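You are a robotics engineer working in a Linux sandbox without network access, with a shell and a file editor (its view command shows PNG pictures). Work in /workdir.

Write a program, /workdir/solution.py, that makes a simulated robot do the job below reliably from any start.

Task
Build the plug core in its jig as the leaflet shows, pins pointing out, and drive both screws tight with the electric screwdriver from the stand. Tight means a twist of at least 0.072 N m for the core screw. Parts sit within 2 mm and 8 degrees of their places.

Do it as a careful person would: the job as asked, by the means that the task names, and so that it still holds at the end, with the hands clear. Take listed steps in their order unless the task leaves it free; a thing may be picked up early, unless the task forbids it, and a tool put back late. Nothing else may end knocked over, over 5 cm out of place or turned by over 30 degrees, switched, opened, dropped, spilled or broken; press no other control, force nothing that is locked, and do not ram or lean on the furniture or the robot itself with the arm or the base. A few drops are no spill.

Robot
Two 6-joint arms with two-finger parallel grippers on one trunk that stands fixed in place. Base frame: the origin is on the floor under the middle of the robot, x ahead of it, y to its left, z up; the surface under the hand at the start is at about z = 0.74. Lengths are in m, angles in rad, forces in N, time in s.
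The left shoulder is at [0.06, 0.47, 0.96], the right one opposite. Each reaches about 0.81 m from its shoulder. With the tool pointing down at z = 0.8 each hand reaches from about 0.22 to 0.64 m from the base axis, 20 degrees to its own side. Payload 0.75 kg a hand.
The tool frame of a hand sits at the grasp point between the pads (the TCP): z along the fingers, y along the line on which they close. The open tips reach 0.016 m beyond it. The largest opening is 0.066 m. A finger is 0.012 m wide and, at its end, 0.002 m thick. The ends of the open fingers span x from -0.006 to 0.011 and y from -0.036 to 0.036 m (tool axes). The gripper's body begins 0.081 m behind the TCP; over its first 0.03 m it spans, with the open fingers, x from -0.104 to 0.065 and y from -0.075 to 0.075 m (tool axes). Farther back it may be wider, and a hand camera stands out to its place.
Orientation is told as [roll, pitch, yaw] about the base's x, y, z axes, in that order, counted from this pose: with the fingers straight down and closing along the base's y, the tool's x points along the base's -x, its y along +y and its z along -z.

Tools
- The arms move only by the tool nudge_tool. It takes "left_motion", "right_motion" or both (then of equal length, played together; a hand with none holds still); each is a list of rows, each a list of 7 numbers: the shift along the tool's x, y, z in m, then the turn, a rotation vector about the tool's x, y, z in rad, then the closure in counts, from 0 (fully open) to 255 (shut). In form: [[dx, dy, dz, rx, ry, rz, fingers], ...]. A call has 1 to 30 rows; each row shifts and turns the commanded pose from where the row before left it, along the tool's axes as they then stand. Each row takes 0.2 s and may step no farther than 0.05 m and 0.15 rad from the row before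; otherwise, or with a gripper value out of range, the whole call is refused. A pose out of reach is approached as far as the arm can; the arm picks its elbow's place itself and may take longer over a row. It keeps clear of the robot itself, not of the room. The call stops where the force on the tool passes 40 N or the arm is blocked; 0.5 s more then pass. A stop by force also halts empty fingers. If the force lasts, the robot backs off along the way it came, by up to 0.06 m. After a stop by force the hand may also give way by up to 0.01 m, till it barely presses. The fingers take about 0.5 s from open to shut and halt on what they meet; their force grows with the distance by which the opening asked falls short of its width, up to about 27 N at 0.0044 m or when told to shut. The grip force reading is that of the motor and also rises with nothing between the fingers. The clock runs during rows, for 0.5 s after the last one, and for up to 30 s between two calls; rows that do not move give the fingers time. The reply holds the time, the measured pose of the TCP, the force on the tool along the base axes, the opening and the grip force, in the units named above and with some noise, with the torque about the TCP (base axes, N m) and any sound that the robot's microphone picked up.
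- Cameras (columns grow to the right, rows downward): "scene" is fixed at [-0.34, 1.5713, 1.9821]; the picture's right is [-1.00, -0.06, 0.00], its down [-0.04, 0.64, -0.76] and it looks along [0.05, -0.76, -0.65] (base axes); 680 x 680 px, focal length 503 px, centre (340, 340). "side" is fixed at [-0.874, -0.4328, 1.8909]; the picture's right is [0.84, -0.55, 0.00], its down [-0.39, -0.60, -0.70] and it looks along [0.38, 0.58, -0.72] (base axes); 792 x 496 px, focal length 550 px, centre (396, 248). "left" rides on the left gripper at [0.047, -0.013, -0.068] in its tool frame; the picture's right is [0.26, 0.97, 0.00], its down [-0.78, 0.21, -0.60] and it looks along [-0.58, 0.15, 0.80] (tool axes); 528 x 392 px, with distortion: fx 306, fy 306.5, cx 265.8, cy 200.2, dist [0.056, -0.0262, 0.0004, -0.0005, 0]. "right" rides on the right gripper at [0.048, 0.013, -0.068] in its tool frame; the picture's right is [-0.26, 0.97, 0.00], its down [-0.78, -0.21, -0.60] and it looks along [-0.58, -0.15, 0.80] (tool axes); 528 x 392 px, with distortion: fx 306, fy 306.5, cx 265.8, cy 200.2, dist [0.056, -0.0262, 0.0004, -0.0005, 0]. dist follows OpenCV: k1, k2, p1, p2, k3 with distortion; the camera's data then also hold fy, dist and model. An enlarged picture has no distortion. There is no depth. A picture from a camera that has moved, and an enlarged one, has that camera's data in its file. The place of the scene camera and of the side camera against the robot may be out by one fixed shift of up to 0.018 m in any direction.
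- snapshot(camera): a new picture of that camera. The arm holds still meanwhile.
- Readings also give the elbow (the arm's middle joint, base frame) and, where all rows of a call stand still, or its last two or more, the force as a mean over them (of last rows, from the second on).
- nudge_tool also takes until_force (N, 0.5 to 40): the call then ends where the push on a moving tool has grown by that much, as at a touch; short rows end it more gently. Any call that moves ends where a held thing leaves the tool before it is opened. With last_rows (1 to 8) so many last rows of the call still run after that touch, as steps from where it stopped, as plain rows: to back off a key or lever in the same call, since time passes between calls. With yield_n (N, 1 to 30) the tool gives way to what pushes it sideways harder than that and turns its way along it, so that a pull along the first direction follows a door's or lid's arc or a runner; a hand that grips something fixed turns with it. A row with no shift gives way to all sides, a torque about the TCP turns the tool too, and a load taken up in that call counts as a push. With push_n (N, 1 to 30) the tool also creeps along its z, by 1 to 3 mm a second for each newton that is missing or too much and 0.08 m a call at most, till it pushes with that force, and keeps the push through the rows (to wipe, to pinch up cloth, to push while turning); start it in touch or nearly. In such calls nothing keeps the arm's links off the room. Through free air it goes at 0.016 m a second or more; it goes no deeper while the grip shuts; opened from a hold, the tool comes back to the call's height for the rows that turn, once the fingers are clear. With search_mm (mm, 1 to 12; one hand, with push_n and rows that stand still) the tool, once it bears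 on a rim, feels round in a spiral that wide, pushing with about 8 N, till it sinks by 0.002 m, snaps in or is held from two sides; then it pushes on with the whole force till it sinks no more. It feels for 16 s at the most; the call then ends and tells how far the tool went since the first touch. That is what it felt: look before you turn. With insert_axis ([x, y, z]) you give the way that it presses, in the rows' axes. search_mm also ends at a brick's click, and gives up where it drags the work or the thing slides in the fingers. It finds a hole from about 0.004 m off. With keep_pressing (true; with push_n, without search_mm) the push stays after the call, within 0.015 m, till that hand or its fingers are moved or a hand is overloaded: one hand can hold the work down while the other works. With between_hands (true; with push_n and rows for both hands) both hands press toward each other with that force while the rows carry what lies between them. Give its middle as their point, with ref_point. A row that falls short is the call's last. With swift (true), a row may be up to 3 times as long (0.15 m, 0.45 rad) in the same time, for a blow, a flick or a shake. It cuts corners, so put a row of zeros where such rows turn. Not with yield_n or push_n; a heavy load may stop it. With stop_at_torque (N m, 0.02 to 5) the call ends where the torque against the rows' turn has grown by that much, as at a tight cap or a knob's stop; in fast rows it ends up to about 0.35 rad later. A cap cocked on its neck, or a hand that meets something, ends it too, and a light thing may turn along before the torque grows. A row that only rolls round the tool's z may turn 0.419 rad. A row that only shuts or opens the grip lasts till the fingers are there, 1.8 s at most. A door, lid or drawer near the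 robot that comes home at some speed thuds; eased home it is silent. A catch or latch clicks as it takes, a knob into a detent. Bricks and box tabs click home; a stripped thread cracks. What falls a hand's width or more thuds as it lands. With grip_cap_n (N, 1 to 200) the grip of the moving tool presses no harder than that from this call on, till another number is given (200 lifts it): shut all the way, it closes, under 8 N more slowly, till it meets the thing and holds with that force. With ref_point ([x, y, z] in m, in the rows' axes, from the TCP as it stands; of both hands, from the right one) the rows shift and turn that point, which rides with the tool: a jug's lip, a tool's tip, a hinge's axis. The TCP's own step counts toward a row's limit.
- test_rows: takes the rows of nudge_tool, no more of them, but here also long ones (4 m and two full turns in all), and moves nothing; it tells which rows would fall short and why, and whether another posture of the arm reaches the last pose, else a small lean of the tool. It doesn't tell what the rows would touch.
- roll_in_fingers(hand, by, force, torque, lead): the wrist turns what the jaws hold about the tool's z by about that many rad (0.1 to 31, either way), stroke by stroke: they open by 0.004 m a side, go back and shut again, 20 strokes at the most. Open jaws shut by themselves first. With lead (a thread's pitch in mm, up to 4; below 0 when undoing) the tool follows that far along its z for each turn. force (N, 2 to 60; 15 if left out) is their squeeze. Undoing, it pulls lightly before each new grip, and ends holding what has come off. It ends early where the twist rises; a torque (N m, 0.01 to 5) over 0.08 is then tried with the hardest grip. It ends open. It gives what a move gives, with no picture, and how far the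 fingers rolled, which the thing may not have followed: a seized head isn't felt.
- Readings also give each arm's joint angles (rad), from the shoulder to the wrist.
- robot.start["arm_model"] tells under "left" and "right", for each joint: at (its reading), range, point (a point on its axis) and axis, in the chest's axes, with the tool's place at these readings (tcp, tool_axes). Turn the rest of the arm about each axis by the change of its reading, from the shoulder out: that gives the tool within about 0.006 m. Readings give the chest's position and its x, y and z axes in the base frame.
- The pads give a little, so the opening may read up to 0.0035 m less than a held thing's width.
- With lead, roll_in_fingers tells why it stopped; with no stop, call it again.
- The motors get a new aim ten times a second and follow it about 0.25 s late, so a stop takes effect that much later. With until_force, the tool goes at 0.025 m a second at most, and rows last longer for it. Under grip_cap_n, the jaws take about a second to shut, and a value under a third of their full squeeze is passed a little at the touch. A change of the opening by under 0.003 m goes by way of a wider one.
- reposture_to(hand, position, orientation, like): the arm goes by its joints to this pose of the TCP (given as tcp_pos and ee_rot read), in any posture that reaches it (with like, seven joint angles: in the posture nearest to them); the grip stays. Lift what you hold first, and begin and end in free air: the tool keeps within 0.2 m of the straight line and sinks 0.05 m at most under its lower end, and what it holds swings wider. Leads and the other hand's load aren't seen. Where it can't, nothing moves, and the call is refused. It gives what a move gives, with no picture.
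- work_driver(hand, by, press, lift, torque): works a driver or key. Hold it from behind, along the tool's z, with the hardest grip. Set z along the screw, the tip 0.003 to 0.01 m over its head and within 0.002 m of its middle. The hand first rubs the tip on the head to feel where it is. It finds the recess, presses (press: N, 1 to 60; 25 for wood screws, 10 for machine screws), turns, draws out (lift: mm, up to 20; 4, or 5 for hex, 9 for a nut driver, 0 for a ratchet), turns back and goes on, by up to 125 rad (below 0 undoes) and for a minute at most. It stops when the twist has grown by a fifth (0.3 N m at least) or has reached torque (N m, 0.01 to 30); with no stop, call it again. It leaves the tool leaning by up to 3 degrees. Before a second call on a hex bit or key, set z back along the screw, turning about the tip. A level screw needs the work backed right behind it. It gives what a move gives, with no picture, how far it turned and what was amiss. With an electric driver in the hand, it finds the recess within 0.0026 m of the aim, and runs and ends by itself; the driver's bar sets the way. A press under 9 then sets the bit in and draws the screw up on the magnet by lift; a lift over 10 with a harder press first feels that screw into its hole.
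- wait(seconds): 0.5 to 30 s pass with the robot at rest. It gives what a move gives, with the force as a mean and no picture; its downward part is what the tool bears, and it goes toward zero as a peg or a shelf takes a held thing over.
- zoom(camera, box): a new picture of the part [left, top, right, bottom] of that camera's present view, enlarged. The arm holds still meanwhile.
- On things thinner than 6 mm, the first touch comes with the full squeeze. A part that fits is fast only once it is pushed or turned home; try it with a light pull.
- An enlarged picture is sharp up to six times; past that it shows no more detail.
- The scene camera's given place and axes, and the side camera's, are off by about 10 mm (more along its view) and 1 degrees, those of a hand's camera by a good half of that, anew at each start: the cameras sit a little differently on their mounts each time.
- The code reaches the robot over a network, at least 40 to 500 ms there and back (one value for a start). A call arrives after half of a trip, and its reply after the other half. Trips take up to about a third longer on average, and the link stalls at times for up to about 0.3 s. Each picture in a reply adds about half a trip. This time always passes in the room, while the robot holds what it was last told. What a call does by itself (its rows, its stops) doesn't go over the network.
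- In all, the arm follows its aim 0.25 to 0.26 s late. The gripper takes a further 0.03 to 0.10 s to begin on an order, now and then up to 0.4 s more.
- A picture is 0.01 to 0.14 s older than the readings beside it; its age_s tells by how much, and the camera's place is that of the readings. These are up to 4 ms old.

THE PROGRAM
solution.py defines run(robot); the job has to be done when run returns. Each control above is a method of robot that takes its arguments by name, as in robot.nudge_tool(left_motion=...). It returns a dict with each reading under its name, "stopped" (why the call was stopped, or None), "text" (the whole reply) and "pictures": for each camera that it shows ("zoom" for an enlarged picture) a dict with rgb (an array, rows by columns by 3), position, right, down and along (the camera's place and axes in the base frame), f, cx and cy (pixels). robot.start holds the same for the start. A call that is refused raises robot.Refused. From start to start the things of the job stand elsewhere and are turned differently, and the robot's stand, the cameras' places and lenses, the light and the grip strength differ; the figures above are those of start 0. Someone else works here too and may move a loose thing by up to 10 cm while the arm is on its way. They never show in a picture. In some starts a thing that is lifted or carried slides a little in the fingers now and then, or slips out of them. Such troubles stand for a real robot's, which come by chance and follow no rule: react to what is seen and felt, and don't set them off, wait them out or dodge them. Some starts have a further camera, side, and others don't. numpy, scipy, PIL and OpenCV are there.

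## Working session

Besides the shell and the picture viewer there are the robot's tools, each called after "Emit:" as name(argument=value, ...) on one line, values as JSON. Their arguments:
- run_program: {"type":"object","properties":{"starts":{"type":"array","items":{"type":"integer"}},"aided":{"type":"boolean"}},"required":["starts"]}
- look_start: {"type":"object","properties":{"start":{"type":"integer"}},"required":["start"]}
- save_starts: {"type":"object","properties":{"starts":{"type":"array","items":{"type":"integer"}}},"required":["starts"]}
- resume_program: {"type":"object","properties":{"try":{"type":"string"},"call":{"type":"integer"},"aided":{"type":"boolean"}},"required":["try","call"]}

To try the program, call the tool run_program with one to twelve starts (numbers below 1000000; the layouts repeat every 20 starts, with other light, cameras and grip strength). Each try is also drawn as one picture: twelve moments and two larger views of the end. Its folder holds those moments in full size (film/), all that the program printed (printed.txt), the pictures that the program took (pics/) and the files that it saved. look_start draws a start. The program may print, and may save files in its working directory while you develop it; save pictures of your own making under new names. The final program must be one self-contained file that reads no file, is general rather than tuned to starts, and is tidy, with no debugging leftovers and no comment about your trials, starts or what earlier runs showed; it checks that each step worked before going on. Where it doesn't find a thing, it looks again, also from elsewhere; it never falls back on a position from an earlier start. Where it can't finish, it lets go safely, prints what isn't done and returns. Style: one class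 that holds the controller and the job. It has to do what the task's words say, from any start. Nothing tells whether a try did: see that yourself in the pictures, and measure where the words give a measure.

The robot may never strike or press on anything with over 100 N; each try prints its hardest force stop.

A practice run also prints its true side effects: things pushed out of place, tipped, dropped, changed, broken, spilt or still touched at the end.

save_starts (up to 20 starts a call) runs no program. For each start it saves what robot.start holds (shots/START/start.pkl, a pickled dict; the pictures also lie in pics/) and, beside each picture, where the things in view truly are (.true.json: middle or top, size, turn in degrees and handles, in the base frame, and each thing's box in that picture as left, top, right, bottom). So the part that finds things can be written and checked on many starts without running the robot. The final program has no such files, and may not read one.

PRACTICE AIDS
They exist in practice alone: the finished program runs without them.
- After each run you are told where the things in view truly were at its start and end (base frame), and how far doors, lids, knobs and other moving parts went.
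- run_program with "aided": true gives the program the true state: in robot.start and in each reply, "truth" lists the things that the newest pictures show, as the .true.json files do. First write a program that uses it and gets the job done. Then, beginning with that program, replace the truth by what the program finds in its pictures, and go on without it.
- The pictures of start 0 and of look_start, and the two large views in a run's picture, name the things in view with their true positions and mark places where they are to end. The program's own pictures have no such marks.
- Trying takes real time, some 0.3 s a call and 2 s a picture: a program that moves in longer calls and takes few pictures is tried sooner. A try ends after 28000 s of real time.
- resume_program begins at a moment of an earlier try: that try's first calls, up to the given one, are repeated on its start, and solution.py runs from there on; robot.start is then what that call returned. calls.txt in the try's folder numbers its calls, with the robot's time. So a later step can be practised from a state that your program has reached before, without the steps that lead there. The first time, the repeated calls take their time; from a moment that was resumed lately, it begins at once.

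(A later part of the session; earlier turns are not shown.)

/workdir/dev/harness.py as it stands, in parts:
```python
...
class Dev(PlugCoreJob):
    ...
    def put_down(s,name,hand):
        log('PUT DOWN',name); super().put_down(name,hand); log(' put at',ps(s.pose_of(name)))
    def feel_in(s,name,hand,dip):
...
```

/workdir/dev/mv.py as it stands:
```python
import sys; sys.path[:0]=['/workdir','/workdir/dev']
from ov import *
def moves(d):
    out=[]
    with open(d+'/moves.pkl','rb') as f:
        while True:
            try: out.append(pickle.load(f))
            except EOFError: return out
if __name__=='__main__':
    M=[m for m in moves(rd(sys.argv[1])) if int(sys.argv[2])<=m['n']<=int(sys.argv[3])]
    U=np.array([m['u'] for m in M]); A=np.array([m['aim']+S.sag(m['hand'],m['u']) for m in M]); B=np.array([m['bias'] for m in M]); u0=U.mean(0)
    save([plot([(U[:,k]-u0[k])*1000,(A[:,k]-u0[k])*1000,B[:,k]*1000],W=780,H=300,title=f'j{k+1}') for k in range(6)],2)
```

Emit:
run_program(starts=[32,36,59,41,42,44,46,27,28,29,30,31], aided=true)

```text
start 32: the program ran to its end; ended at 479 s after 289 calls; force stops 0; side effects: none; picture: runs/032_start32/film.png
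truly, at the start (base frame, m): core shell middle [0.512, 0.307, 0.75], turned 165.0 degrees; core cover middle [0.464, 0.225, 0.752], turned -104.0 degrees; contact fork middle [0.399, 0.005, 0.752], turned -64.0 degrees; contact fork middle [0.422, -0.042, 0.752], turned -64.0 degrees; divider middle [0.445, -0.091, 0.752], turned -64.0 degrees; thermal cutout middle [0.383, -0.185, 0.748], turned 151.0 degrees; prong carrier middle [0.376, -0.05, 0.752], turned -64.0 degrees; core screw middle [0.396, -0.09, 0.755], turned -64.0 degrees; core screw middle [0.41, -0.119, 0.755], turned -64.0 degrees; core parts holder middle [0.402, -0.052, 0.745], turned -64.0 degrees; electric cross screwdriver middle [0.589, -0.18, 0.899], turned -90.0 degrees; way bar (green end pushed in: it drives in; red: o middle [0.584, -0.18, 0.848], slid to 0.005 (shut -0.005, open 0.005); electric cross screwdriver shaft middle [0.59, -0.18, 0.795], turned to 0.0 degrees (shut 0.0, open 360.0); shell tray middle [0.515, 0.286, 0.747], turned -119.0 degrees
truly, at the end (base frame, m): core shell middle [0.52, 0.035, 0.758], turned -90.0 degrees; core cover middle [0.464, 0.225, 0.752], turned -104.0 degrees; contact fork middle [0.527, 0.034, 0.764], turned -91.0 degrees; contact fork middle [0.513, 0.034, 0.764], turned -90.0 degrees; divider middle [0.357, 0.079, 0.748], turned -60.0 degrees; prong carrier middle [0.376, -0.049, 0.752], turned -64.0 degrees; core screw middle [0.395, -0.089, 0.755], turned -64.0 degrees; core parts holder middle [0.401, -0.051, 0.745], turned -64.0 degrees; shell tray middle [0.515, 0.286, 0.747], turned -119.0 degrees; rocker switch middle [0.425, 0.565, 0.765], turned -90.0 degrees; cord inlet middle [0.425, 0.507, 0.755], turned -90.0 degrees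; surge module middle [0.425, 0.623, 0.754], turned -90.0 degrees; safety shutter middle [0.49, 0.507, 0.75], turned -90.0 degrees; safety shutter middle [0.49, 0.565, 0.75], turned -90.0 degrees; electric cross screwdriver middle [0.589, -0.18, 0.899], turned -90.0 degrees; strip parts tray middle [0.495, 0.565, 0.747], turned -90.0 degrees
truly, parts that move: way bar (green end pushed in: it drives in; red: o slides from -5 (shut) to 5 (open) mm: 5 at the start, 5 to 5 on the way, 5 at the end; electric cross screwdriver shaft turns from 0 (shut) to 360 (open) degrees: 0 at the start, 0 to 0 on the way, 0 at the end
lution.py", line 968, in pose_of
    if self.base[name]:
       ~~~~~~~~~^^^^^^
KeyError: 'divider'

start 36: the program ran to its end; ended at 552 s after 353 calls; force stops 0; side effects: none; picture: runs/032_start36/film.png
truly, at the start (base frame, m): core shell middle [0.342, 0.274, 0.75], turned -19.0 degrees; core cover middle [0.273, 0.204, 0.752], turned 130.0 degrees; contact fork middle [0.25, -0.006, 0.752], turned -79.0 degrees; contact fork middle [0.26, -0.057, 0.752], turned -79.0 degrees; divider middle [0.27, -0.11, 0.752], turned -79.0 degrees; thermal cutout middle [0.416, -0.078, 0.748], turned -152.0 degrees; prong carrier middle [0.214, -0.053, 0.752], turned -79.0 degrees; core screw middle [0.223, -0.097, 0.755], turned -79.0 degrees; core screw middle [0.229, -0.128, 0.755], turned -79.0 degrees; electric cross screwdriver middle [0.439, -0.18, 0.899], turned -90.0 degrees; way bar (green end pushed in: it drives in; red: o middle [0.434, -0.18, 0.848], slid to 0.005 (shut -0.005, open 0.005); electric cross screwdriver shaft middle [0.44, -0.18, 0.795], turned to 0.0 degrees (shut 0.0, open 360.0); core parts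 holder middle [0.238, -0.061, 0.745], turned -79.0 degrees; core leaflet middle [0.553, 0.143, 0.873], turned -93.0 degrees; shell tray middle [0.312, 0.251, 0.747], turned -111.0 degrees
truly, at the end (base frame, m): core shell middle [0.37, 0.035, 0.758], turned -90.0 degrees; core cover middle [0.273, 0.204, 0.752], turned 130.0 degrees; contact fork middle [0.377, 0.034, 0.764], turned -89.0 degrees; contact fork middle [0.363, 0.034, 0.764], turned -90.0 degrees; divider middle [0.369, 0.035, 0.764], turned 90.0 degrees; thermal cutout middle [0.362, -0.083, 0.748], turned 178.0 degrees; prong carrier middle [0.213, -0.046, 0.752], turned -77.0 degrees; core screw middle [0.222, -0.09, 0.755], turned -77.0 degrees; core screw middle [0.229, -0.124, 0.754], turned -76.0 degrees; way bar (green end pushed in: it drives in; red: o middle [0.434, -0.18, 0.848], slid to 0.005 (shut -0.005, open 0.005); electric cross screwdriver shaft middle [0.44, -0.18, 0.795], turned to 0.0 degrees (shut 0.0, open 360.0); core parts holder middle [0.237, -0.054, 0.745], turned -77.0 degrees; electric cross screwdriver middle [0.439, -0.18, 0.899], turned -90.0 degrees; core leaflet middle [0.553, 0.143, 0.873], turned -93.0 degrees; rocker switch middle [0.275, 0.565, 0.765], turned -90.0 degrees; cord inlet middle [0.275, 0.507, 0.755], turned -90.0 degrees
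truly, parts that move: way bar (green end pushed in: it drives in; red: o slides from -5 (shut) to 5 (open) mm: 5 at the start, 5 to 5 on the way, 5 at the end; electric cross screwdriver shaft turns from 0 (shut) to 360 (open) degrees: 0 at the start, 0 to 0 on the way, 0 at the end
olution.py", line 968, in pose_of
    if self.base[name]:
       ~~~~~~~~~^^^^^^
KeyError: 'cutout'

start 59: the program ran to its end; ended at 527 s after 264 calls; force stops 0; side effects: none; picture: runs/032_start59/film.png
truly, at the start (base frame, m): core shell middle [0.464, 0.206, 0.75], turned -167.0 degrees; core cover middle [0.417, 0.104, 0.752], turned -157.0 degrees; contact fork middle [0.387, -0.198, 0.752], turned -59.0 degrees; contact fork middle [0.413, -0.243, 0.752], turned -59.0 degrees; divider middle [0.441, -0.289, 0.752], turned -59.0 degrees; thermal cutout middle [0.56, 0.048, 0.748], turned -90.0 degrees; prong carrier middle [0.369, -0.254, 0.752], turned -59.0 degrees; core screw middle [0.392, -0.293, 0.755], turned -59.0 degrees; core screw middle [0.408, -0.32, 0.755], turned -59.0 degrees; electric cross screwdriver middle [0.589, -0.28, 0.899], turned -90.0 degrees; way bar (green end pushed in: it drives in; red: o middle [0.584, -0.28, 0.848], slid to 0.005 (shut -0.005, open 0.005); core parts holder middle [0.394, -0.254, 0.745], turned -59.0 degrees; shell tray middle [0.449, 0.174, 0.747], turned -109.0 degrees; electric cross screwdriver shaft middle [0.59, -0.28, 0.795], turned to 0.0 degrees (shut 0.0, open 360.0)
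truly, at the end (base frame, m): core shell middle [0.359, -0.002, 0.746], turned -149.0 degrees; core cover middle [0.417, 0.104, 0.752], turned -157.0 degrees; contact fork middle [0.387, -0.198, 0.752], turned -59.0 degrees; divider middle [0.441, -0.289, 0.752], turned -59.0 degrees; thermal cutout middle [0.56, 0.048, 0.748], turned -90.0 degrees; prong carrier middle [0.369, -0.254, 0.752], turned -59.0 degrees; core screw middle [0.392, -0.293, 0.755], turned -59.0 degrees; core screw middle [0.408, -0.32, 0.755], turned -59.0 degrees; shell tray middle [0.449, 0.174, 0.747], turned -109.0 degrees; core parts holder middle [0.394, -0.254, 0.745], turned -59.0 degrees; way bar (green end pushed in: it drives in; red: o middle [0.584, -0.28, 0.848], slid to 0.005 (shut -0.005, open 0.005); electric cross screwdriver middle [0.589, -0.28, 0.899], turned -90.0 degrees; cord inlet middle [0.425, 0.408, 0.755], turned -90.0 degrees; safety shutter middle [0.49, 0.407, 0.75], turned -90.0 degrees; socket face middle [0.559, 0.407, 0.75], turned -90.0 degrees
truly, parts that move: way bar (green end pushed in: it drives in; red: o slides from -5 (shut) to 5 (open) mm: 5 at the start, 5 to 5 on the way, 5 at the end; electric cross screwdriver shaft turns from 0 (shut) to 360 (open) degrees: 0 at the start, 0 to 0 on the way, 0 at the end
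solution.py", line 968, in pose_of
    if self.base[name]:
       ~~~~~~~~~^^^^^^
KeyError: 'shell'

solution.py:2140: UserWarning: Gimbal lock detected. Setting third angle to zero since it is not possible to uniquely determine all angles.
  j.report()

start 41: the program ran to its end; ended at 825 s after 552 calls; force stops 0; side effects: none; picture: runs/032_start41/film.png
truly, at the start (base frame, m): core shell middle [0.449, 0.352, 0.75], turned -117.0 degrees; core cover middle [0.398, 0.282, 0.752], turned -112.0 degrees; contact fork middle [0.392, 0.044, 0.752], turned -84.0 degrees; contact fork middle [0.397, -0.008, 0.752], turned -84.0 degrees; divider middle [0.403, -0.062, 0.752], turned -84.0 degrees; thermal cutout middle [0.576, 0.27, 0.748], turned -86.0 degrees; prong carrier middle [0.352, 0.001, 0.752], turned -84.0 degrees; core screw middle [0.357, -0.044, 0.755], turned -84.0 degrees; core screw middle [0.36, -0.076, 0.755], turned -84.0 degrees; electric cross screwdriver middle [0.589, -0.08, 0.899], turned -90.0 degrees; shell tray middle [0.416, 0.326, 0.747], turned -112.0 degrees; core parts holder middle [0.375, -0.01, 0.745], turned -84.0 degrees; way bar (green end pushed in: it drives in; red: o middle [0.584, -0.08, 0.848], slid to 0.005 (shut -0.005, open 0.005); electric cross screwdriver shaft middle [0.59, -0.08, 0.795], turned to 0.0 degrees (shut 0.0, open 360.0); core leaflet middle [0.72, 0.229, 0.873], turned -89.0 degrees
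truly, at the end (base frame, m): core shell middle [0.52, 0.135, 0.758], turned -91.0 degrees; core cover middle [0.398, 0.282, 0.752], turned -112.0 degrees; contact fork middle [0.527, 0.134, 0.764], turned -92.0 degrees; contact fork middle [0.513, 0.134, 0.764], turned -91.0 degrees; divider middle [0.52, 0.135, 0.764], turned -91.0 degrees; thermal cutout middle [0.52, 0.154, 0.764], turned -91.0 degrees; prong carrier middle [0.362, 0.136, 0.748], turned -90.0 degrees; core parts holder middle [0.374, -0.009, 0.745], turned -83.0 degrees; shell tray middle [0.416, 0.326, 0.747], turned -112.0 degrees; electric cross screwdriver middle [0.589, -0.08, 0.899], turned -90.0 degrees; core leaflet middle [0.72, 0.229, 0.873], turned -89.0 degrees; gasket middle [0.548, -0.692, 0.747], turned -90.0 degrees; housing tray middle [0.59, -0.65, 0.747], turned -90.0 degrees; plug shroud middle [0.631, -0.693, 0.77], turned -90.0 degrees
truly, parts that move: way bar (green end pushed in: it drives in; red: o slides from -5 (shut) to 5 (open) mm: 5 at the start, 5 to 5 on the way, 5 at the end; electric cross screwdriver shaft turns from 0 (shut) to 360 (open) degrees: 0 at the start, 0 to 0 on the way, 0 at the end
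lution.py", line 968, in pose_of
    if self.base[name]:
       ~~~~~~~~~^^^^^^
KeyError: 'carrier'

start 42: the program ran to its end; ended at 1200 s after 919 calls; force stops 0; side effects: none; picture: runs/032_start42/film.png
truly, at the start (base frame, m): core shell middle [0.426, 0.254, 0.75], turned -149.0 degrees; core cover middle [0.46, 0.173, 0.752], turned -59.0 degrees; contact fork middle [0.4, -0.082, 0.752], turned -87.0 degrees; contact fork middle [0.403, -0.134, 0.752], turned -87.0 degrees; divider middle [0.407, -0.188, 0.752], turned -87.0 degrees; thermal cutout middle [0.468, -0.263, 0.748], turned 56.0 degrees; prong carrier middle [0.359, -0.124, 0.752], turned -87.0 degrees; core screw middle [0.362, -0.169, 0.755], turned -87.0 degrees; core screw middle [0.363, -0.201, 0.755], turned -87.0 degrees; electric cross screwdriver middle [0.589, -0.23, 0.899], turned -90.0 degrees; core parts holder middle [0.382, -0.135, 0.745], turned -87.0 degrees; way bar (green end pushed in: it drives in; red: o middle [0.584, -0.23, 0.848], slid to 0.005 (shut -0.005, open 0.005); electric cross screwdriver shaft middle [0.59, -0.23, 0.795], turned to 0.0 degrees (shut 0.0, open 360.0); shell tray middle [0.435, 0.214, 0.747], turned -59.0 degrees
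truly, at the end (base frame, m): core shell middle [0.52, -0.015, 0.758], turned -90.0 degrees; core cover middle [0.519, -0.014, 0.768], turned -91.0 degrees; contact fork middle [0.527, -0.016, 0.764], turned -90.0 degrees; contact fork middle [0.513, -0.016, 0.764], turned -90.0 degrees; divider middle [0.52, -0.016, 0.764], turned -90.0 degrees; thermal cutout middle [0.52, 0.004, 0.764], turned 88.0 degrees; prong carrier middle [0.52, -0.046, 0.764], turned -90.0 degrees; core screw middle [0.536, -0.01, 0.769], turned 136.0 degrees; core screw middle [0.503, -0.01, 0.769], turned -1.0 degrees; rocker switch middle [0.425, 0.515, 0.765], turned -90.0 degrees; surge module middle [0.425, 0.573, 0.754], turned -90.0 degrees; cord inlet middle [0.425, 0.457, 0.755], turned -90.0 degrees; safety shutter middle [0.49, 0.515, 0.75], turned -90.0 degrees; safety shutter middle [0.49, 0.573, 0.75], turned -90.0 degrees; strip parts tray middle [0.495, 0.515, 0.747], turned -90.0 degrees; socket face middle [0.559, 0.515, 0.75], turned -90.0 degrees
truly, parts that move: way bar (green end pushed in: it drives in; red: o slides from -5 (shut) to 5 (open) mm: 5 at the start, 5 to 5 on the way, 5 at the end; electric cross screwdriver shaft turns from 0 (shut) to 360 (open) degrees: 0 at the start, -25646.7 to 0 on the way, -25646.6 at the end
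Mishap: the bit is not in the head of the first screw
Mishap: the bit is not in the head of the first screw
Mishap: the bit is not in the head of the first screw
Mishap: the bit is not in the head of the first screw
Mishap: the bit is not in the head of the first screw
Mishap: the bit is not in the head of the first screw
Mishap: the bit is not in the head of the first screw
Mishap: the bit is not in the head of the first screw

start 44: the program ran to its end; ended at 1406 s after 836 calls; force stops 0; side effects: none; picture: runs/032_start44/film.png
truly, at the start (base frame, m): core shell middle [0.292, 0.093, 0.75], turned -93.0 degrees; core cover middle [0.286, -0.002, 0.752], turned -93.0 degrees; contact fork middle [0.401, -0.225, 0.752], turned -81.0 degrees; divider middle [0.41, -0.278, 0.752], turned -81.0 degrees; prong carrier middle [0.356, -0.219, 0.752], turned -81.0 degrees; electric cross screwdriver middle [0.489, -0.28, 0.899], turned -90.0 degrees; shell tray middle [0.289, 0.046, 0.747], turned -93.0 degrees; core parts holder middle [0.38, -0.228, 0.745], turned -81.0 degrees; core leaflet middle [0.65, 0.12, 0.873], turned -106.0 degrees
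truly, at the end (base frame, m): core shell middle [0.42, -0.065, 0.758], turned -90.0 degrees; core cover middle [0.42, -0.064, 0.768], turned -91.0 degrees; prong carrier middle [0.421, -0.096, 0.764], turned -90.0 degrees; rocker switch middle [0.325, 0.465, 0.765], turned -90.0 degrees; surge module middle [0.325, 0.523, 0.754], turned -90.0 degrees; safety shutter middle [0.39, 0.523, 0.75], turned -90.0 degrees; cord inlet middle [0.325, 0.408, 0.755], turned -90.0 degrees; safety shutter middle [0.39, 0.465, 0.75], turned -90.0 degrees; strip parts tray middle [0.395, 0.465, 0.747], turned -90.0 degrees; socket face middle [0.459, 0.523, 0.75], turned -90.0 degrees; safety shutter middle [0.39, 0.407, 0.75], turned -90.0 degrees; socket face middle [0.459, 0.465, 0.75], turned -90.0 degrees; electric cross screwdriver middle [0.491, -0.278, 0.899], turned -90.0 degrees; socket face middle [0.459, 0.407, 0.75], turned -90.0 degrees; way bar (green end pushed in: it drives in; red: o middle [0.485, -0.279, 0.848], slid to 0.005 (shut -0.005, open 0.005); electric cross screwdriver shaft middle [0.49, -0.28, 0.795], turned to -7101.6 degrees (shut 0.0, open 360.0)
truly, parts that move: way bar (green end pushed in: it drives in; red: o slides from -5 (shut) to 5 (open) mm: 5 at the start, 5 to 5 on the way, 5 at the end; electric cross screwdriver shaft turns from 0 (shut) to 360 (open) degrees: 0 at the start, -7101.8 to 0 on the way, -7101.6 at the end
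Mishap: stopped in row 1 (right hand): the held thing left the tool; the commanded pose is now the measured one
Mishap: there is no room for that grip on the first screw
Mishap: stopped in row 1 (right hand): the held thing left the tool; the commanded pose is now the measured one
Mishap: there is no room for that grip on the first screw
Mishap: the first screw is not where it was
Mishap: the first screw is not where it was
Mishap: the fingers missed the first screw
Mishap: the first screw is not where it was

start 46: the program ran to its end; ended at 927 s after 682 calls; force stops 0; side effects: none; picture: runs/032_start46/film.png
truly, at the start (base frame, m): core shell middle [0.361, 0.267, 0.75], turned -80.0 degrees; core cover middle [0.377, 0.174, 0.752], turned -80.0 degrees; contact fork middle [0.345, -0.164, 0.752], turned -112.0 degrees; contact fork middle [0.326, -0.213, 0.752], turned -112.0 degrees; divider middle [0.307, -0.263, 0.752], turned -112.0 degrees; thermal cutout middle [0.409, -0.186, 0.748], turned 169.0 degrees; prong carrier middle [0.29, -0.184, 0.752], turned -112.0 degrees; electric cross screwdriver middle [0.489, -0.23, 0.899], turned -90.0 degrees; way bar (green end pushed in: it drives in; red: o middle [0.484, -0.23, 0.848], slid to 0.005 (shut -0.005, open 0.005); core parts holder middle [0.306, -0.205, 0.745], turned -112.0 degrees; shell tray middle [0.369, 0.221, 0.747], turned -80.0 degrees; core leaflet middle [0.642, -0.03, 0.873], turned -85.0 degrees
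truly, at the end (base frame, m): core shell middle [0.42, -0.015, 0.758], turned -90.0 degrees; core cover middle [0.42, -0.014, 0.768], turned -91.0 degrees; contact fork middle [0.427, -0.017, 0.764], turned -89.0 degrees; thermal cutout middle [0.42, 0.003, 0.764], turned -90.0 degrees; prong carrier middle [0.42, -0.046, 0.764], turned -90.0 degrees; rocker switch middle [0.325, 0.515, 0.765], turned -90.0 degrees; surge module middle [0.325, 0.573, 0.754], turned -90.0 degrees; cord inlet middle [0.325, 0.458, 0.755], turned -90.0 degrees; safety shutter middle [0.39, 0.515, 0.75], turned -90.0 degrees; safety shutter middle [0.39, 0.573, 0.75], turned -90.0 degrees; safety shutter middle [0.39, 0.457, 0.75], turned -90.0 degrees; strip parts tray middle [0.395, 0.515, 0.747], turned -90.0 degrees; socket face middle [0.459, 0.515, 0.75], turned -90.0 degrees; socket face middle [0.459, 0.573, 0.75], turned -90.0 degrees; socket face middle [0.459, 0.457, 0.75], turned -90.0 degrees; electric cross screwdriver middle [0.491, -0.227, 0.899], turned -91.0 degrees
truly, parts that move: way bar (green end pushed in: it drives in; red: o slides from -5 (shut) to 5 (open) mm: 5 at the start, 5 to 5 on the way, 5 at the end; electric cross screwdriver shaft turns from 0 (shut) to 360 (open) degrees: 0 at the start, -6809.7 to 0.3 on the way, -6809.7 at the end

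start 27: the program ran to its end; ended at 619 s after 389 calls; force stops 0; side effects: none; picture: runs/032_start27/film.png
truly, at the start (base frame, m): core shell middle [0.373, 0.324, 0.75], turned -95.0 degrees; core cover middle [0.389, 0.23, 0.752], turned 53.0 degrees; contact fork middle [0.313, -0.135, 0.752], turned -97.0 degrees; contact fork middle [0.306, -0.187, 0.752], turned -97.0 degrees; divider middle [0.299, -0.241, 0.752], turned -97.0 degrees; thermal cutout middle [0.228, 0.016, 0.748], turned -98.0 degrees; prong carrier middle [0.264, -0.168, 0.752], turned -97.0 degrees; core screw middle [0.258, -0.213, 0.755], turned -97.0 degrees; core screw middle [0.254, -0.245, 0.755], turned -97.0 degrees; electric cross screwdriver middle [0.439, -0.18, 0.899], turned -90.0 degrees; way bar (green end pushed in: it drives in; red: o middle [0.434, -0.18, 0.848], slid to 0.005 (shut -0.005, open 0.005); electric cross screwdriver shaft middle [0.44, -0.18, 0.795], turned to 0.0 degrees (shut 0.0, open 360.0); core parts holder middle [0.284, -0.184, 0.745], turned -97.0 degrees; core leaflet middle [0.615, 0.152, 0.873], turned -77.0 degrees; shell tray middle [0.369, 0.277, 0.747], turned -95.0 degrees
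truly, at the end (base frame, m): core shell middle [0.37, 0.035, 0.758], turned -90.0 degrees; core cover middle [0.389, 0.23, 0.752], turned 53.0 degrees; contact fork middle [0.377, 0.034, 0.764], turned -90.0 degrees; contact fork middle [0.363, 0.034, 0.764], turned -90.0 degrees; divider middle [0.274, -0.039, 0.742], turned 29.0 degrees; thermal cutout middle [0.227, 0.005, 0.744], turned 173.0 degrees; prong carrier middle [0.264, -0.169, 0.752], turned -97.0 degrees; core screw middle [0.258, -0.214, 0.755], turned -97.0 degrees; core screw middle [0.254, -0.246, 0.755], turned -97.0 degrees; core parts holder middle [0.284, -0.185, 0.745], turned -97.0 degrees; way bar (green end pushed in: it drives in; red: o middle [0.434, -0.18, 0.848], slid to 0.005 (shut -0.005, open 0.005); electric cross screwdriver shaft middle [0.44, -0.18, 0.795], turned to 0.0 degrees (shut 0.0, open 360.0); electric cross screwdriver middle [0.439, -0.18, 0.899], turned -90.0 degrees; rocker switch middle [0.275, 0.565, 0.765], turned -90.0 degrees; cord inlet middle [0.275, 0.507, 0.755], turned -90.0 degrees; safety shutter middle [0.34, 0.507, 0.75], turned -90.0 degrees
truly, parts that move: way bar (green end pushed in: it drives in; red: o slides from -5 (shut) to 5 (open) mm: 5 at the start, 5 to 5 on the way, 5 at the end; electric cross screwdriver shaft turns from 0 (shut) to 360 (open) degrees: 0 at the start, 0 to 0 on the way, 0 at the end
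lution.py", line 968, in pose_of
    if self.base[name]:
       ~~~~~~~~~^^^^^^
KeyError: 'divider'

start 28: the program ran to its end; ended at 176 s after 100 calls; force stops 0; side effects: none; picture: runs/032_start28/film.png
truly, at the start (base frame, m): core shell middle [0.321, 0.252, 0.75], turned -25.0 degrees; core cover middle [0.329, 0.143, 0.752], turned -45.0 degrees; thermal cutout middle [0.366, -0.299, 0.748], turned -48.0 degrees; electric cross screwdriver middle [0.489, -0.18, 0.899], turned -90.0 degrees; way bar (green end pushed in: it drives in; red: o middle [0.484, -0.18, 0.848], slid to 0.005 (shut -0.005, open 0.005); shell tray middle [0.324, 0.188, 0.747], turned -101.0 degrees; electric cross screwdriver shaft middle [0.49, -0.18, 0.795], turned to 0.0 degrees (shut 0.0, open 360.0); core parts holder middle [0.283, -0.163, 0.745], turned -98.0 degrees; core leaflet middle [0.662, 0.143, 0.873], turned -109.0 degrees
truly, at the end (base frame, m): core shell middle [0.302, -0.006, 0.746], turned -30.0 degrees; core cover middle [0.329, 0.143, 0.752], turned -45.0 degrees; thermal cutout middle [0.366, -0.299, 0.748], turned -48.0 degrees; core parts holder middle [0.283, -0.163, 0.745], turned -98.0 degrees; shell tray middle [0.324, 0.188, 0.747], turned -101.0 degrees; electric cross screwdriver middle [0.489, -0.18, 0.899], turned -90.0 degrees; core leaflet middle [0.662, 0.143, 0.873], turned -109.0 degrees; housing tray middle [0.49, -0.75, 0.747], turned -90.0 degrees; gasket middle [0.448, -0.792, 0.747], turned -90.0 degrees; plug shroud middle [0.531, -0.793, 0.77], turned -90.0 degrees
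truly, parts that move: way bar (green end pushed in: it drives in; red: o slides from -5 (shut) to 5 (open) mm: 5 at the start, 5 to 5 on the way, 5 at the end; electric cross screwdriver shaft turns from 0 (shut) to 360 (open) degrees: 0 at the start, 0 to 0 on the way, 0 at the end
solution.py", line 968, in pose_of
    if self.base[name]:
       ~~~~~~~~~^^^^^^
KeyError: 'shell'

start 29: the program ran to its end; ended at 1002 s after 561 calls; force stops 0; side effects: none; picture: runs/032_start29/film.png
truly, at the start (base frame, m): core shell middle [0.484, 0.32, 0.75], turned -81.0 degrees; core cover middle [0.478, 0.201, 0.752], turned 36.0 degrees; contact fork middle [0.467, -0.114, 0.752], turned -104.0 degrees; contact fork middle [0.455, -0.165, 0.752], turned -104.0 degrees; divider middle [0.442, -0.217, 0.752], turned -104.0 degrees; thermal cutout middle [0.341, 0.152, 0.748], turned 40.0 degrees; prong carrier middle [0.415, -0.141, 0.752], turned -104.0 degrees; core screw middle [0.404, -0.185, 0.755], turned -104.0 degrees; core screw middle [0.396, -0.216, 0.755], turned -104.0 degrees; electric cross screwdriver middle [0.539, -0.18, 0.899], turned -90.0 degrees; way bar (green end pushed in: it drives in; red: o middle [0.534, -0.18, 0.848], slid to 0.005 (shut -0.005, open 0.005); core parts holder middle [0.433, -0.159, 0.745], turned -104.0 degrees; shell tray middle [0.463, 0.254, 0.747], turned -101.0 degrees
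truly, at the end (base frame, m): core shell middle [0.47, 0.035, 0.758], turned -90.0 degrees; core cover middle [0.478, 0.201, 0.752], turned 36.0 degrees; divider middle [0.47, 0.035, 0.764], turned -90.0 degrees; thermal cutout middle [0.354, -0.005, 0.748], turned 89.0 degrees; prong carrier middle [0.416, -0.142, 0.752], turned -104.0 degrees; core screw middle [0.404, -0.186, 0.755], turned -105.0 degrees; core parts holder middle [0.433, -0.16, 0.745], turned -105.0 degrees; electric cross screwdriver middle [0.539, -0.18, 0.899], turned -90.0 degrees; shell tray middle [0.463, 0.254, 0.747], turned -101.0 degrees; core leaflet middle [0.77, 0.129, 0.873], turned -93.0 degrees
truly, parts that move: way bar (green end pushed in: it drives in; red: o slides from -5 (shut) to 5 (open) mm: 5 at the start, 5 to 5 on the way, 5 at the end; electric cross screwdriver shaft turns from 0 (shut) to 360 (open) degrees: 0 at the start, 0 to 0 on the way, 0 at the end
Mishap: no hand can get at the cutout
Mishap: no hand can get at the cutout
olution.py", line 968, in pose_of
    if self.base[name]:
       ~~~~~~~~~^^^^^^
KeyError: 'cutout'

start 30: the program ran to its end; ended at 527 s after 286 calls; force stops 0; side effects: none; picture: runs/032_start30/film.png
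truly, at the start (base frame, m): core shell middle [0.486, 0.375, 0.75], turned -77.0 degrees; core cover middle [0.507, 0.282, 0.752], turned -77.0 degrees; contact fork middle [0.412, -0.066, 0.752], turned -116.0 degrees; contact fork middle [0.389, -0.113, 0.752], turned -116.0 degrees; divider middle [0.365, -0.161, 0.752], turned -116.0 degrees; prong carrier middle [0.355, -0.082, 0.752], turned -116.0 degrees; electric cross screwdriver middle [0.539, -0.13, 0.899], turned -90.0 degrees; way bar (green end pushed in: it drives in; red: o middle [0.534, -0.13, 0.848], slid to 0.005 (shut -0.005, open 0.005); core parts holder middle [0.369, -0.103, 0.745], turned -116.0 degrees; electric cross screwdriver shaft middle [0.54, -0.13, 0.795], turned to 0.0 degrees (shut 0.0, open 360.0); shell tray middle [0.496, 0.329, 0.747], turned -77.0 degrees
truly, at the end (base frame, m): core shell middle [0.47, 0.085, 0.758], turned -90.0 degrees; core cover middle [0.507, 0.282, 0.752], turned -77.0 degrees; contact fork middle [0.476, 0.084, 0.764], turned -90.0 degrees; divider middle [0.301, -0.012, 0.748], turned -90.0 degrees; thermal cutout middle [0.277, 0.138, 0.748], turned 86.0 degrees; prong carrier middle [0.355, -0.081, 0.752], turned -116.0 degrees; core parts holder middle [0.368, -0.102, 0.745], turned -116.0 degrees; way bar (green end pushed in: it drives in; red: o middle [0.534, -0.13, 0.848], slid to 0.005 (shut -0.005, open 0.005); electric cross screwdriver middle [0.539, -0.13, 0.899], turned -90.0 degrees; cord inlet middle [0.375, 0.557, 0.755], turned -90.0 degrees; rocker switch middle [0.375, 0.615, 0.765], turned -90.0 degrees; safety shutter middle [0.44, 0.557, 0.75], turned -90.0 degrees; surge module middle [0.375, 0.673, 0.754], turned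 -90.0 degrees; safety shutter middle [0.44, 0.615, 0.75], turned -90.0 degrees; strip parts tray middle [0.445, 0.615, 0.747], turned -90.0 degrees; socket face middle [0.509, 0.557, 0.75], turned -90.0 degrees
truly, parts that move: way bar (green end pushed in: it drives in; red: o slides from -5 (shut) to 5 (open) mm: 5 at the start, 5 to 5 on the way, 5 at the end; electric cross screwdriver shaft turns from 0 (shut) to 360 (open) degrees: 0 at the start, 0 to 0 on the way, 0 at the end
lution.py", line 968, in pose_of
    if self.base[name]:
       ~~~~~~~~~^^^^^^
KeyError: 'divider'

start 31: the program ran to its end; ended at 1538 s after 864 calls; force stops 0; side effects: none; picture: runs/032_start31/film.png
truly, at the start (base frame, m): core shell middle [0.383, 0.268, 0.75], turned 154.0 degrees; core cover middle [0.315, 0.138, 0.752], turned -83.0 degrees; contact fork middle [0.388, -0.095, 0.752], turned -94.0 degrees; contact fork middle [0.384, -0.147, 0.752], turned -94.0 degrees; divider middle [0.38, -0.201, 0.752], turned -94.0 degrees; thermal cutout middle [0.235, -0.149, 0.748], turned -136.0 degrees; prong carrier middle [0.341, -0.131, 0.752], turned -94.0 degrees; core screw middle [0.338, -0.176, 0.755], turned -94.0 degrees; core screw middle [0.336, -0.208, 0.755], turned -94.0 degrees; electric cross screwdriver middle [0.489, -0.18, 0.899], turned -90.0 degrees; way bar (green end pushed in: it drives in; red: o middle [0.484, -0.18, 0.848], slid to 0.005 (shut -0.005, open 0.005); electric cross screwdriver shaft middle [0.49, -0.18, 0.795], turned to 0.0 degrees (shut 0.0, open 360.0); shell tray middle [0.344, 0.204, 0.747], turned -119.0 degrees; core parts holder middle [0.362, -0.146, 0.745], turned -94.0 degrees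; core leaflet middle [0.636, 0.235, 0.873], turned -93.0 degrees
truly, at the end (base frame, m): core shell middle [0.42, 0.035, 0.758], turned -90.0 degrees; core cover middle [0.42, 0.035, 0.768], turned -90.0 degrees; contact fork middle [0.427, 0.034, 0.764], turned -89.0 degrees; contact fork middle [0.413, 0.034, 0.764], turned -89.0 degrees; divider middle [0.42, 0.034, 0.764], turned 91.0 degrees; thermal cutout middle [0.42, 0.054, 0.764], turned 90.0 degrees; prong carrier middle [0.42, 0.004, 0.764], turned -91.0 degrees; core screw middle [0.437, 0.04, 0.769], turned 48.0 degrees; core screw middle [0.404, 0.039, 0.769], turned 14.0 degrees; rocker switch middle [0.325, 0.565, 0.765], turned -90.0 degrees; cord inlet middle [0.325, 0.508, 0.755], turned -90.0 degrees; surge module middle [0.325, 0.623, 0.754], turned -90.0 degrees; safety shutter middle [0.39, 0.507, 0.75], turned -90.0 degrees; safety shutter middle [0.39, 0.565, 0.75], turned -90.0 degrees; strip parts tray middle [0.395, 0.565, 0.747], turned -90.0 degrees; safety shutter middle [0.39, 0.623, 0.75], turned -90.0 degrees
truly, parts that move: way bar (green end pushed in: it drives in; red: o slides from -5 (shut) to 5 (open) mm: 5 at the start, 5 to 5 on the way, 5 at the end; electric cross screwdriver shaft turns from 0 (shut) to 360 (open) degrees: 0 at the start, -7277.2 to 0 on the way, -7277 at the end
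Mishap: stopped in row 1 (right hand): the held thing left the tool; the commanded pose is now the measured one
Mishap: stopped in row 18 (right hand): the held thing left the tool; the commanded pose is now the measured one
Mishap: the cover is not where it was
```

```bash
cd /workdir && sed -i "s/super().put_down(name,hand); log(' put at',ps(s.pose_of(name)))/super().put_down(name,hand); log(' put at',s.last_seen[name]*1000)/" dev/harness.py && for s in 28 59 27 30 41 29 32 36; do echo "== $s"; grep -E "PLAN|PUT DOWN|MISHAP|SITS.*False|FEEL" runs/032_start$s/log.txt | tail -7 | cut -c1-170; done
```

```text
== 28
[56] PLAN shell left lean -6 (np.int64(50), 0) at (318.0 259.5 740.7 | 0.0 0.0 -25.3) None 0.1s
[80] PUT DOWN shell
    log('PUT DOWN',name); super().put_down(name,hand); log(' put at',ps(s.pose_of(name)))
== 59
[152]  FEEL shell [-1.  1.]
[169]  FEEL shell [-1. -1.]
[185]  FEEL shell [1. 1.]
[215]  FEEL shell [-1.   0.3]
[231]  FEEL shell [-0.3  1. ]
[246] PUT DOWN shell
    log('PUT DOWN',name); super().put_down(name,hand); log(' put at',ps(s.pose_of(name)))
== 27
[282]  FEEL divider [ 1. -1.]
[301]  FEEL divider [1. 1.]
[325]  FEEL divider [-1.  1.]
[342]  FEEL divider [1.  0.3]
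[358]  FEEL divider [0.3 1. ]
[370] PUT DOWN divider
    log('PUT DOWN',name); super().put_down(name,hand); log(' put at',ps(s.pose_of(name)))
== 30
[133] PLAN first fork left lean 30 (np.int64(22), 0) at (412.0 -61.2 744.0 | -0.1 -0.1 -115.9) holder 0.1s
[164]  FEEL first fork [1. 1.]
[187] PLAN second fork left lean 41 (np.int64(22), 0) at (389.9 -107.9 744.0 | -0.5 -0.0 -115.9) holder 0.1s
[215]  FEEL second fork [ 1. -1.]
[238] PLAN divider right lean 1 (np.int64(26), 0) at (366.9 -157.3 744.0 | 0.8 0.0 -115.4) holder 13.0s
[261] PUT DOWN divider
    log('PUT DOWN',name); super().put_down(name,hand); log(' put at',ps(s.pose_of(name)))
== 41
[418]  FEEL carrier [-1. -1.]
[437]  FEEL carrier [ 1. -1.]
[461]  FEEL carrier [-1.  1.]
[490]  FEEL carrier [-0.3 -1. ]
[513]  FEEL carrier [-1.  -0.3]
[533] PUT DOWN carrier
    log('PUT DOWN',name); super().put_down(name,hand); log(' put at',ps(s.pose_of(name)))
== 29
[348]  FEEL divider [ 1. -1.]
[371]  FEEL divider [1. 1.]
[403] MISHAP no hand can get at the cutout
[469] MISHAP no hand can get at the cutout
[507] PLAN cutout left lean 12 (np.int64(12), 0) at (345.7 152.7 740.0 | 0.0 0.0 -139.1) None 0.2s
[541] PUT DOWN cutout
    log('PUT DOWN',name); super().put_down(name,hand); log(' put at',ps(s.pose_of(name)))
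== 32
[144] PLAN first fork left lean 31 (np.int64(22), 0) at (403.7 9.0 744.1 | 1.0 -0.1 -62.8) holder 0.1s
[173]  FEEL first fork [-1. -1.]
[196] PLAN second fork left lean -24 (np.int64(4), 0) at (426.5 -38.4 744.1 | -0.6 0.0 -63.4) holder 0.1s
[220]  FEEL second fork [-1. -1.]
[242] PLAN divider right lean 24 (np.int64(26), 0) at (450.7 -83.3 744.1 | 6.1 -0.1 -63.3) holder 11.3s
[268] PUT DOWN divider
    log('PUT DOWN',name); super().put_down(name,hand); log(' put at',ps(s.pose_of(name)))
== 36
[195] PLAN second fork left lean 5 (np.int64(22), 0) at (255.8 -56.2 744.2 | -0.9 0.1 -78.0) holder 0.2s
[222]  FEEL second fork [-1. -1.]
[248] PLAN divider right lean 18 (np.int64(26), 0) at (266.6 -107.8 744.1 | -0.4 -0.1 -78.1) holder 0.2s
[281]  FEEL divider [ 1. -1.]
[316] PLAN cutout right lean 6 (np.int64(8), 0) at (412.5 -77.8 740.0 | 0.0 0.0 -152.6) None 16.2s
[335] PUT DOWN cutout
    log('PUT DOWN',name); super().put_down(name,hand); log(' put at',ps(s.pose_of(name)))
```

```bash
cd /workdir && ./lg 32_28 56 80 200; echo; ./lg 32_59 95 215 190
```

```text
[56]close r cutout [ 368.16 -297.7   747.48] ['F0.99/605', 'F0.97/585', 'F0.98/555'] 0.9s
[56]IDENT cutout True 6s F853 [0.99 0.97 0.99] [ 367. -297.  748.] t0; F848 [0.99 0.97 0.98] [ 367. -297.  748.] t0; TRUE [(366, -299, 748, 0)]
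[56]STEP locate carrier
[56]STEP locate 1screw
[56]STEP locate 2screw
[56]STEP fit shell
[56]PLAN shell left lean -6 (np.int64(50), 0) at (318.0 259.5 740.7|0.0 0.0 -25.3) None 0.1s
[61]travel l [-0.71  0.47  2.01  0.11  0.65 -1.31] (0.4 -2.2 1.4|-0.3 0.0 0.4)
[62]study l shell 0.98/2015 (1.6 -3.2 3.5|0.2 -0.1 -0.2)
[66]approach 4 (0.4 -0.2 -0.4|0.1 0.0 0.1)
[67]study l shell 0.97/3200 (0.1 -0.1 0.1|0.2 0.1 0.1)
[68]approach 1 (-0.5 0.3 -0.7|0.1 0.1 -0.1)
[74]lower 5 (-0.2 -0.0 -0.4|0.2 -0.3 -0.0) [-0.6 -0.8  1.6] 
[76]pinch shell 50 48.6
[79]approach 3 (-0.5 0.3 0.0|-0.0 0.1 -0.2)
[80]approach 1 (-0.1 0.4 1.3|0.2 0.1 0.2)
[80]PUT DOWN shell

[95]travel r [0.92 0.4  1.8  0.   1.17 0.01] (-0.7 -0.6 -1.1|-0.2 -0.0 0.3)
[97]travel r [ 0.57  0.58  1.51 -0.01  1.29 -0.  ] (1.6 0.7 1.0|0.1 -0.1 -0.5)
[98]study r holder 1.00/1012 (-0.2 -0.5 -0.3|0.3 -0.7 -0.1)
[99]study r holder 0.99/1740 (0.1 -0.0 -0.2|0.1 -0.2 0.0) 1fork 0.90/118 (-0.1 0.1 0.0|-0.3 -0.0 -0.1) 2fork 0.94/180 (-0.2 0.3 0.0|0.7 -0.0 0.4) divider 1.00/160 (-0.3 -0.1 -0.0|-0.9 -0.0 0
[100]close r cutout [ 359.58 -261.93  764.25] [] 2.3s
[101]study r holder 1.00/1788 (0.0 0.0 -0.2|0.2 -0.2 -0.0) 1fork 0.92/124 (-0.3 0.1 0.0|-0.2 -0.0 -0.2) 2fork 0.98/153 (-0.0 0.1|0.3) divider 0.97/165 (-0.3 -0.1 -0.0|-1.1 -0.0 0.3) carrier 
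[102]close r cutout [ 369.83 -254.81  763.4 ] [] 2.2s
[103]travel r [ 0.43  0.42  1.75 -0.    0.94 -1.7 ] (-2.2 -0.4 -1.3|-0.2 0.2 0.3)
[104]study r holder 0.97/960 (0.1 -0.0 0.2|-0.2 -0.3 0.0)
[106]travel r [ 0.6   0.54  1.56 -0.    1.02  2.12] (1.4 1.5 2.3|0.2 -0.5 -0.4)
[107]study r holder 0.97/1035 (0.3 0.4 0.1|-0.3 0.4 -0.0)
[108]study r holder 0.99/1424 (-0.1 -0.1 -0.3|-0.2 0.1 0.0) 1fork 0.97/187 (-0.0 -0.6 0.0|-1.7 -0.0 -0.5) 2fork 0.92/150 (-0.1 -0.4 -0.0|-0.4 -0.0 0.3) divider 0.96/135 (-0.3 -0.0 -0.0|2.3 -
[109]close r cutout [ 381.59 -197.83  760.63] [] 2.3s
[110]travel r [0.49 0.13 2.15 0.01 1.08 0.02] (-2.2 0.1 -2.4|-0.3 0.3 0.6)
[111]study r holder 0.93/681 (0.4 -1.2 -1.0|0.2 -0.5 -0.1)
[112]study r holder 0.99/1446 (0.3 0.0 -0.5|0.1 -0.1 -0.0) 1fork 0.79/169 (-0.1 0.3 0.0|1.9 0.0 -0.1) 2fork 0.86/170 (-0.1 0.3 0.0|1.8 0.0 0.1) divider 0.99/200 (-0.1 -0.1 -0.0|2.1 -0.1 0.1)
[113]close r cutout [ 359.7  -263.69  760.72] [] 2.4s
[114]study r holder 1.00/1477 (0.4 0.1 -0.5|0.1 -0.2 -0.0) 1fork 0.75/167 (0.0 0.4 0.0|2.2 0.0 0.3) 2fork 0.82/165 (-0.1 0.3 0.0|1.8 -0.0 0.2) divider 1.00/195 (-0.1 -0.1 -0.0|2.2 -0.1 0.1) 
[115]close r cutout [ 371.11 -257.19  760.19] [] 2.4s
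[117]travel r [ 0.69  1.05  0.75 -0.51  1.45 -1.28] (0.3 -1.0 0.0|-0.2 -0.1 0.0)
[119]study r stand 1.00/775 (1.4 1.4 -2.1|-0.3 0.1 0.1)
[120]close r cutout [ 583.95 -206.84  745.12] ['F0.91/190', 'L0.95/235', 'F0.78/255'] 3.1s
[120]IDENT cutout True 1s TRUE [(560, 48, 748, 0)]
[120]STEP locate carrier
[120]STEP locate 1screw
[120]STEP locate 2screw
[120]STEP fit shell
[120]PLAN shell left lean 42 (np.int64(50), 0) at (464.4 205.6 743.7|0.0 0.0 -166.8) None 0.1s
[125]travel l [-0.31  1.12  0.98 -0.65  1.47 -0.83] (1.9 -2.4 2.3|-0.0 -0.5 0.4)
[126]study l shell 0.82/2125 (4.2 1.6 2.5|-0.1 0.0 0.7)
[129]approach 3 (-0.4 -0.3 1.1|-0.0 -0.4 -0.1)
[130]study l shell 0.81/3475 (-0.0 0.0 0.2|-0.0 0.3 -0.3)
[134]approach 4 (0.6 -0.1 0.0|0.1 0.0 0.0)
[141]lower 6 (0.6 0.3 0.8|-0.0 0.2 -0.2) [-1.8  1.4  0.8] 
[143]pinch shell 50 48.9
[146]approach 3 (-0.2 -0.2 0.9|-0.0 0.1 0.0)
[147]approach 1 (0.4 -0.9 1.8|-0.1 -0.2 0.4)
[148]travel l [-0.8   1.18  0.79 -0.38  0.46 -2.62] (1.2 0.7 -5.1|0.3 -0.1 -0.0)
[149]study l jig 0.81/755 (1.2 0.6 -0.3|0.0 -0.0 0.2) shell 0.96/2355 (-0.1 -0.0 -0.3|-0.4 1.0 0.7)
[149]held True (2.3 -2.5 40.8|0.1 -1.4 -0.7)
[151]approach 2 (0.5 -0.7 0.8|0.3 -0.1 0.0)
[152]study l jig 0.82/1007 (0.2 -0.4 -0.4|0.1 -0.1 0.3) shell 0.93/2660 (-0.1 -0.0 -0.1|-0.1 0.2 -0.1)
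[152]held True (0.2 -0.4 15.4|-1.7 -2.2 -0.0)
[152]FEEL shell [-1.  1.]
[156]approach 4 (1.0 0.5 0.1|-0.1 -0.5 0.1)
[158]lower 2 (-0.2 -1.0 0.8|-0.2 -0.4 0.0) [-0.8  0.9  1.2] (-0.5 -0.6 6.9|-1.9 -1.3 -0.0)
[159]lower 1 (-1.1 -0.4 -0.2|0.1 -0.1 -0.3) [-2.5  1.9 -0.1] (0.5 0.2 6.0|-1.6 -1.6 0.3)
[160]lower 1 (-1.0 -0.9 -1.8|0.0 -0.2 -0.1) [-4.4  7.3  4.1] (0.4 0.0 5.7|-1.7 -1.5 0.1)
[160]lower 0 (0.0 0.0 -4.7|0.0 -0.2 -0.1) [-4.4  7.3  4.1] (0.4 0.0 5.7|-1.7 -1.5 0.1)
[161]stir (0.2 0.7 5.1|-0.1 0.0 -0.1) [-2.7  4.4  1.8] 0.0
[163]lower 2 (-1.9 1.0 -5.8|0.4 0.5 -0.2) [-1.7  1.3  4.1] (1.2 2.6 5.8|0.5 -0.4 0.2)
[164]study l jig 0.81/1222 (0.0 1.1 0.1|-0.6 0.2 -0.1) shell 0.94/2495 (-0.2 -0.1 -0.2|-0.8 2.1 0.6)
[164]held True (2.6 2.4 5.7|0.9 -2.4 -0.3)
[168]approach 3 (0.3 -0.9 1.1|-0.4 -0.2 0.3)
[169]study l jig 0.77/892 (-0.2 -0.5 0.1|0.1 -0.1 0.0) shell 0.94/2700 (-0.1 -0.0 -0.2|-0.4 0.1 0.0)
[169]held True (0.6 0.4 17.0|1.2 -1.5 -0.3)
[169]FEEL shell [-1. -1.]
[173]approach 4 (1.2 2.3 -0.7|0.3 0.3 -0.1)
[175]lower 2 (0.8 0.1 1.6|-0.1 -0.2 -0.2) [-3.2  1.6  1. ] (0.7 0.1 6.2|1.4 -1.4 0.2)
[175]lower 0 (0.8 -0.2 -0.4|-0.1 -0.2 -0.2) [-3.2  1.6  1. ] (0.7 0.1 6.2|1.4 -1.4 0.2)
[176]lower 1 (-0.9 -0.2 -1.9|0.2 0.2 -0.5) [-4.6  5.2  4.1] (1.0 1.8 5.7|1.7 -1.7 0.5)
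[176]lower 0 (0.0 0.0 -4.7|0.2 0.2 -0.5) [-4.6  5.2  4.1] (1.0 1.8 5.7|1.7 -1.7 0.5)
[177]stir (0.2 5.0 7.1|0.3 -0.1 0.3) [-3.3  1.3  2.5] 0.0
[179]lower 2 (-0.9 0.8 -6.8|0.2 0.4 -0.4) [-1.6  1.3  3.6] (1.0 5.8 6.8|0.4 -0.2 0.4)
[180]study l jig 0.80/1190 (-0.1 -0.1 -0.1|0.1 -0.1 -0.2) shell 0.92/2490 (-0.1 -0.1 -0.1|-0.4 0.4 0.1)
[180]held True (1.8 5.6 6.6|0.1 -0.6 0.2)
[184]approach 3 (-1.0 1.3 -1.4|0.2 0.3 -0.1)
[185]study l jig 0.86/910 (-0.2 -0.3 0.2|0.1 -0.1 0.0) shell 0.92/2760 (-0.0 -0.0 -0.2|-0.3 0.0 0.1)
[185]held True (1.6 0.2 17.2|-1.7 1.3 -0.1)
[185]FEEL shell [1. 1.]
[189]approach 4 (-0.8 -0.9 0.1|-0.2 0.3 0.1)
[193]lower 4 (1.2 1.4 -0.3|-0.1 0.3 -0.2) [ 0.4 -0.2  1.3] (0.3 -2.0 8.1|-1.2 1.5 0.2)
[196]lower 3 (0.1 -0.2 -0.5|0.0 0.2 -0.2) [-1.1  0.5  1.5] (-1.1 -1.0 6.3|-1.3 1.5 0.2)
[201]lower 5 (-0.5 -0.1 -0.6|-0.1 0.4 -0.0) [1.3 0.7 2.1] (-0.8 -0.4 4.5|-1.1 1.6 0.0)
[205]lower 4 (-0.7 0.6 -2.9|0.0 0.3 -0.1) [-2.4  3.7  8.1] (-0.2 0.2 3.9|-1.2 1.5 0.1)
[206]stir (-0.2 0.1 4.0|-1.6 1.6 -0.0) [-4.   4.8  2.6] 0.0
[207]stir (0.0 0.4 3.9|-1.2 2.0 -0.3) [-9.7 11.5  6.9] -0.2
[208]stir (-0.2 0.3 3.8|-0.4 0.2 -0.2) [-0.4  0.7  2. ] 0.0
[209]lower 1 (-0.1 -0.1 -3.8|-0.3 -0.2 0.2) [-4.8  5.9  6.1] (-0.3 0.4 3.8|-0.2 0.3 -0.2)
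[210]study l jig 0.86/1200 (0.3 -0.3 -0.1|0.2 -0.0 -0.1) shell 0.92/2405 (0.1 0.1 0.2|0.1 -0.2 -0.1)
[210]held True (0.6 0.1 3.7|-0.3 0.4 -0.1)
[214]approach 3 (0.1 -0.8 1.2|-0.1 -0.3 0.0)
[215]study l jig 0.87/890 (-0.1 -0.3 0.1|0.1 -0.2 0.0) shell 0.93/2700 (-0.1 -0.0 -0.1|-0.1 0.1 0.1)
[215]held True (0.4 -0.0 15.6|-0.8 -1.5 -0.1)
[215]FEEL shell [-1.   0.3]
```

```bash
cd /workdir && cat dev/ov.py dev/st.py; ls runs/032_start28 runs/032_start59 | head -40; python dev/ov.py 32_59 120 130 164 210
```

```text
# overlay viewer: python dev/ov.py RUN [call numbers...]
import sys; sys.path[:0]=['/workdir','/workdir/dev']
from util import *
import solution as S
def fits(d):
    out=[]
    with open(d+'/fits.pkl','rb') as f:
        while True:
            try: out.append(pickle.load(f))
            except EOFError: return out
def unstrip(B): return [dict(b,model=S.SHAPES[b['model']] if isinstance(b['model'],str) else S.fingers_shape(b['model'])) for b in B]
def pic(e): return dict(rgb=cv2.imdecode(e['png'],1).astype('f'),f=e['f'],centre=e['centre'])
def draw(p,B,label='',z=1):
    im=cv2.resize(p['rgb'].astype('u1'),None,fx=z,fy=z,interpolation=cv2.INTER_CUBIC); dr=S.render(p,B,S.GREEN)
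    for b in B:
        ed=S.visible_edges(p,b,dr,5.0)
        for q,t in zip(ed['pixel'],ed['trust']):
            x,y=np.rint((q+.5)*z-.5).astype(int); im[y:y+1+(z>1),x:x+1+(z>1)]=(255,0,255) if b.get('fitted') else (0,255,255)
    cv2.putText(im,label,(4,14),0,0.45,(255,255,0)); return im
def rd(r): return glob.glob(f'/workdir/runs/{int(r.split("_")[0]):03d}_start{r.split("_")[1] if "_" in r else "*"}')[0]
if __name__=='__main__':
    F=fits(rd(sys.argv[1])); ns=[int(a) for a in sys.argv[2:]]
    T=[draw(pic(e),unstrip(e['out']),f"{e['n']} "+' '.join('%s %.2f'%(b['name'][-6:],b['match']) for b in e['out'] if b['fitted'] and b['shown']>0),2 if len(ns)<3 else 1) for e in F if e['n'] in ns]
    save(T,min(3,len(T)) if len(T)!=4 else 2)
import sys; sys.path[:0]=['/workdir/dev']
from mv import *
def state(r,n):
    j=S.PlugCoreJob.__new__(S.PlugCoreJob); j.__dict__.update(pickle.load(open(rd(r)+f'/state{n}.pkl','rb'))); return j
def flat(e,T,xr,yr,s,tick=10):
    p=pic(e); X,Y=np.meshgrid(np.arange(xr[0],xr[1],1/s),np.arange(yr[1],yr[0],-1/s))
    im=cv2.remap(p['rgb'].astype('u1'),S.project(p,S.apply(T,np.stack([X,Y,0*X],-1)/1000)).astype('f'),None,cv2.INTER_CUBIC)
    for x in range(-200,201,tick):
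        for y in range(-200,201,tick): cv2.circle(im,(int(round((x-xr[0])*s)),int(round((yr[1]-y)*s))),2 if x==0==y else 1,(0,255,255),-1)
    return im
def body(e,n): return [b for b in e['out'] if b['name']==n][0]
runs/032_start28:
calls.txt
film
film.png
fits.pkl
log.txt
moves.pkl
pics
printed.txt
solution.py
state100.pkl
state31.pkl
state39.pkl
state49.pkl
state51.pkl
state52.pkl
state54.pkl
state56.pkl

runs/032_start59:
calls.txt
film
film.png
fits.pkl
log.txt
moves.pkl
pics
printed.txt
solution.py
state100.pkl
state102.pkl
state109.pkl
state113.pkl
state115.pkl
state120.pkl
state264.pkl
state49.pkl
state58.pkl
state69.pkl
state71.pkl
```

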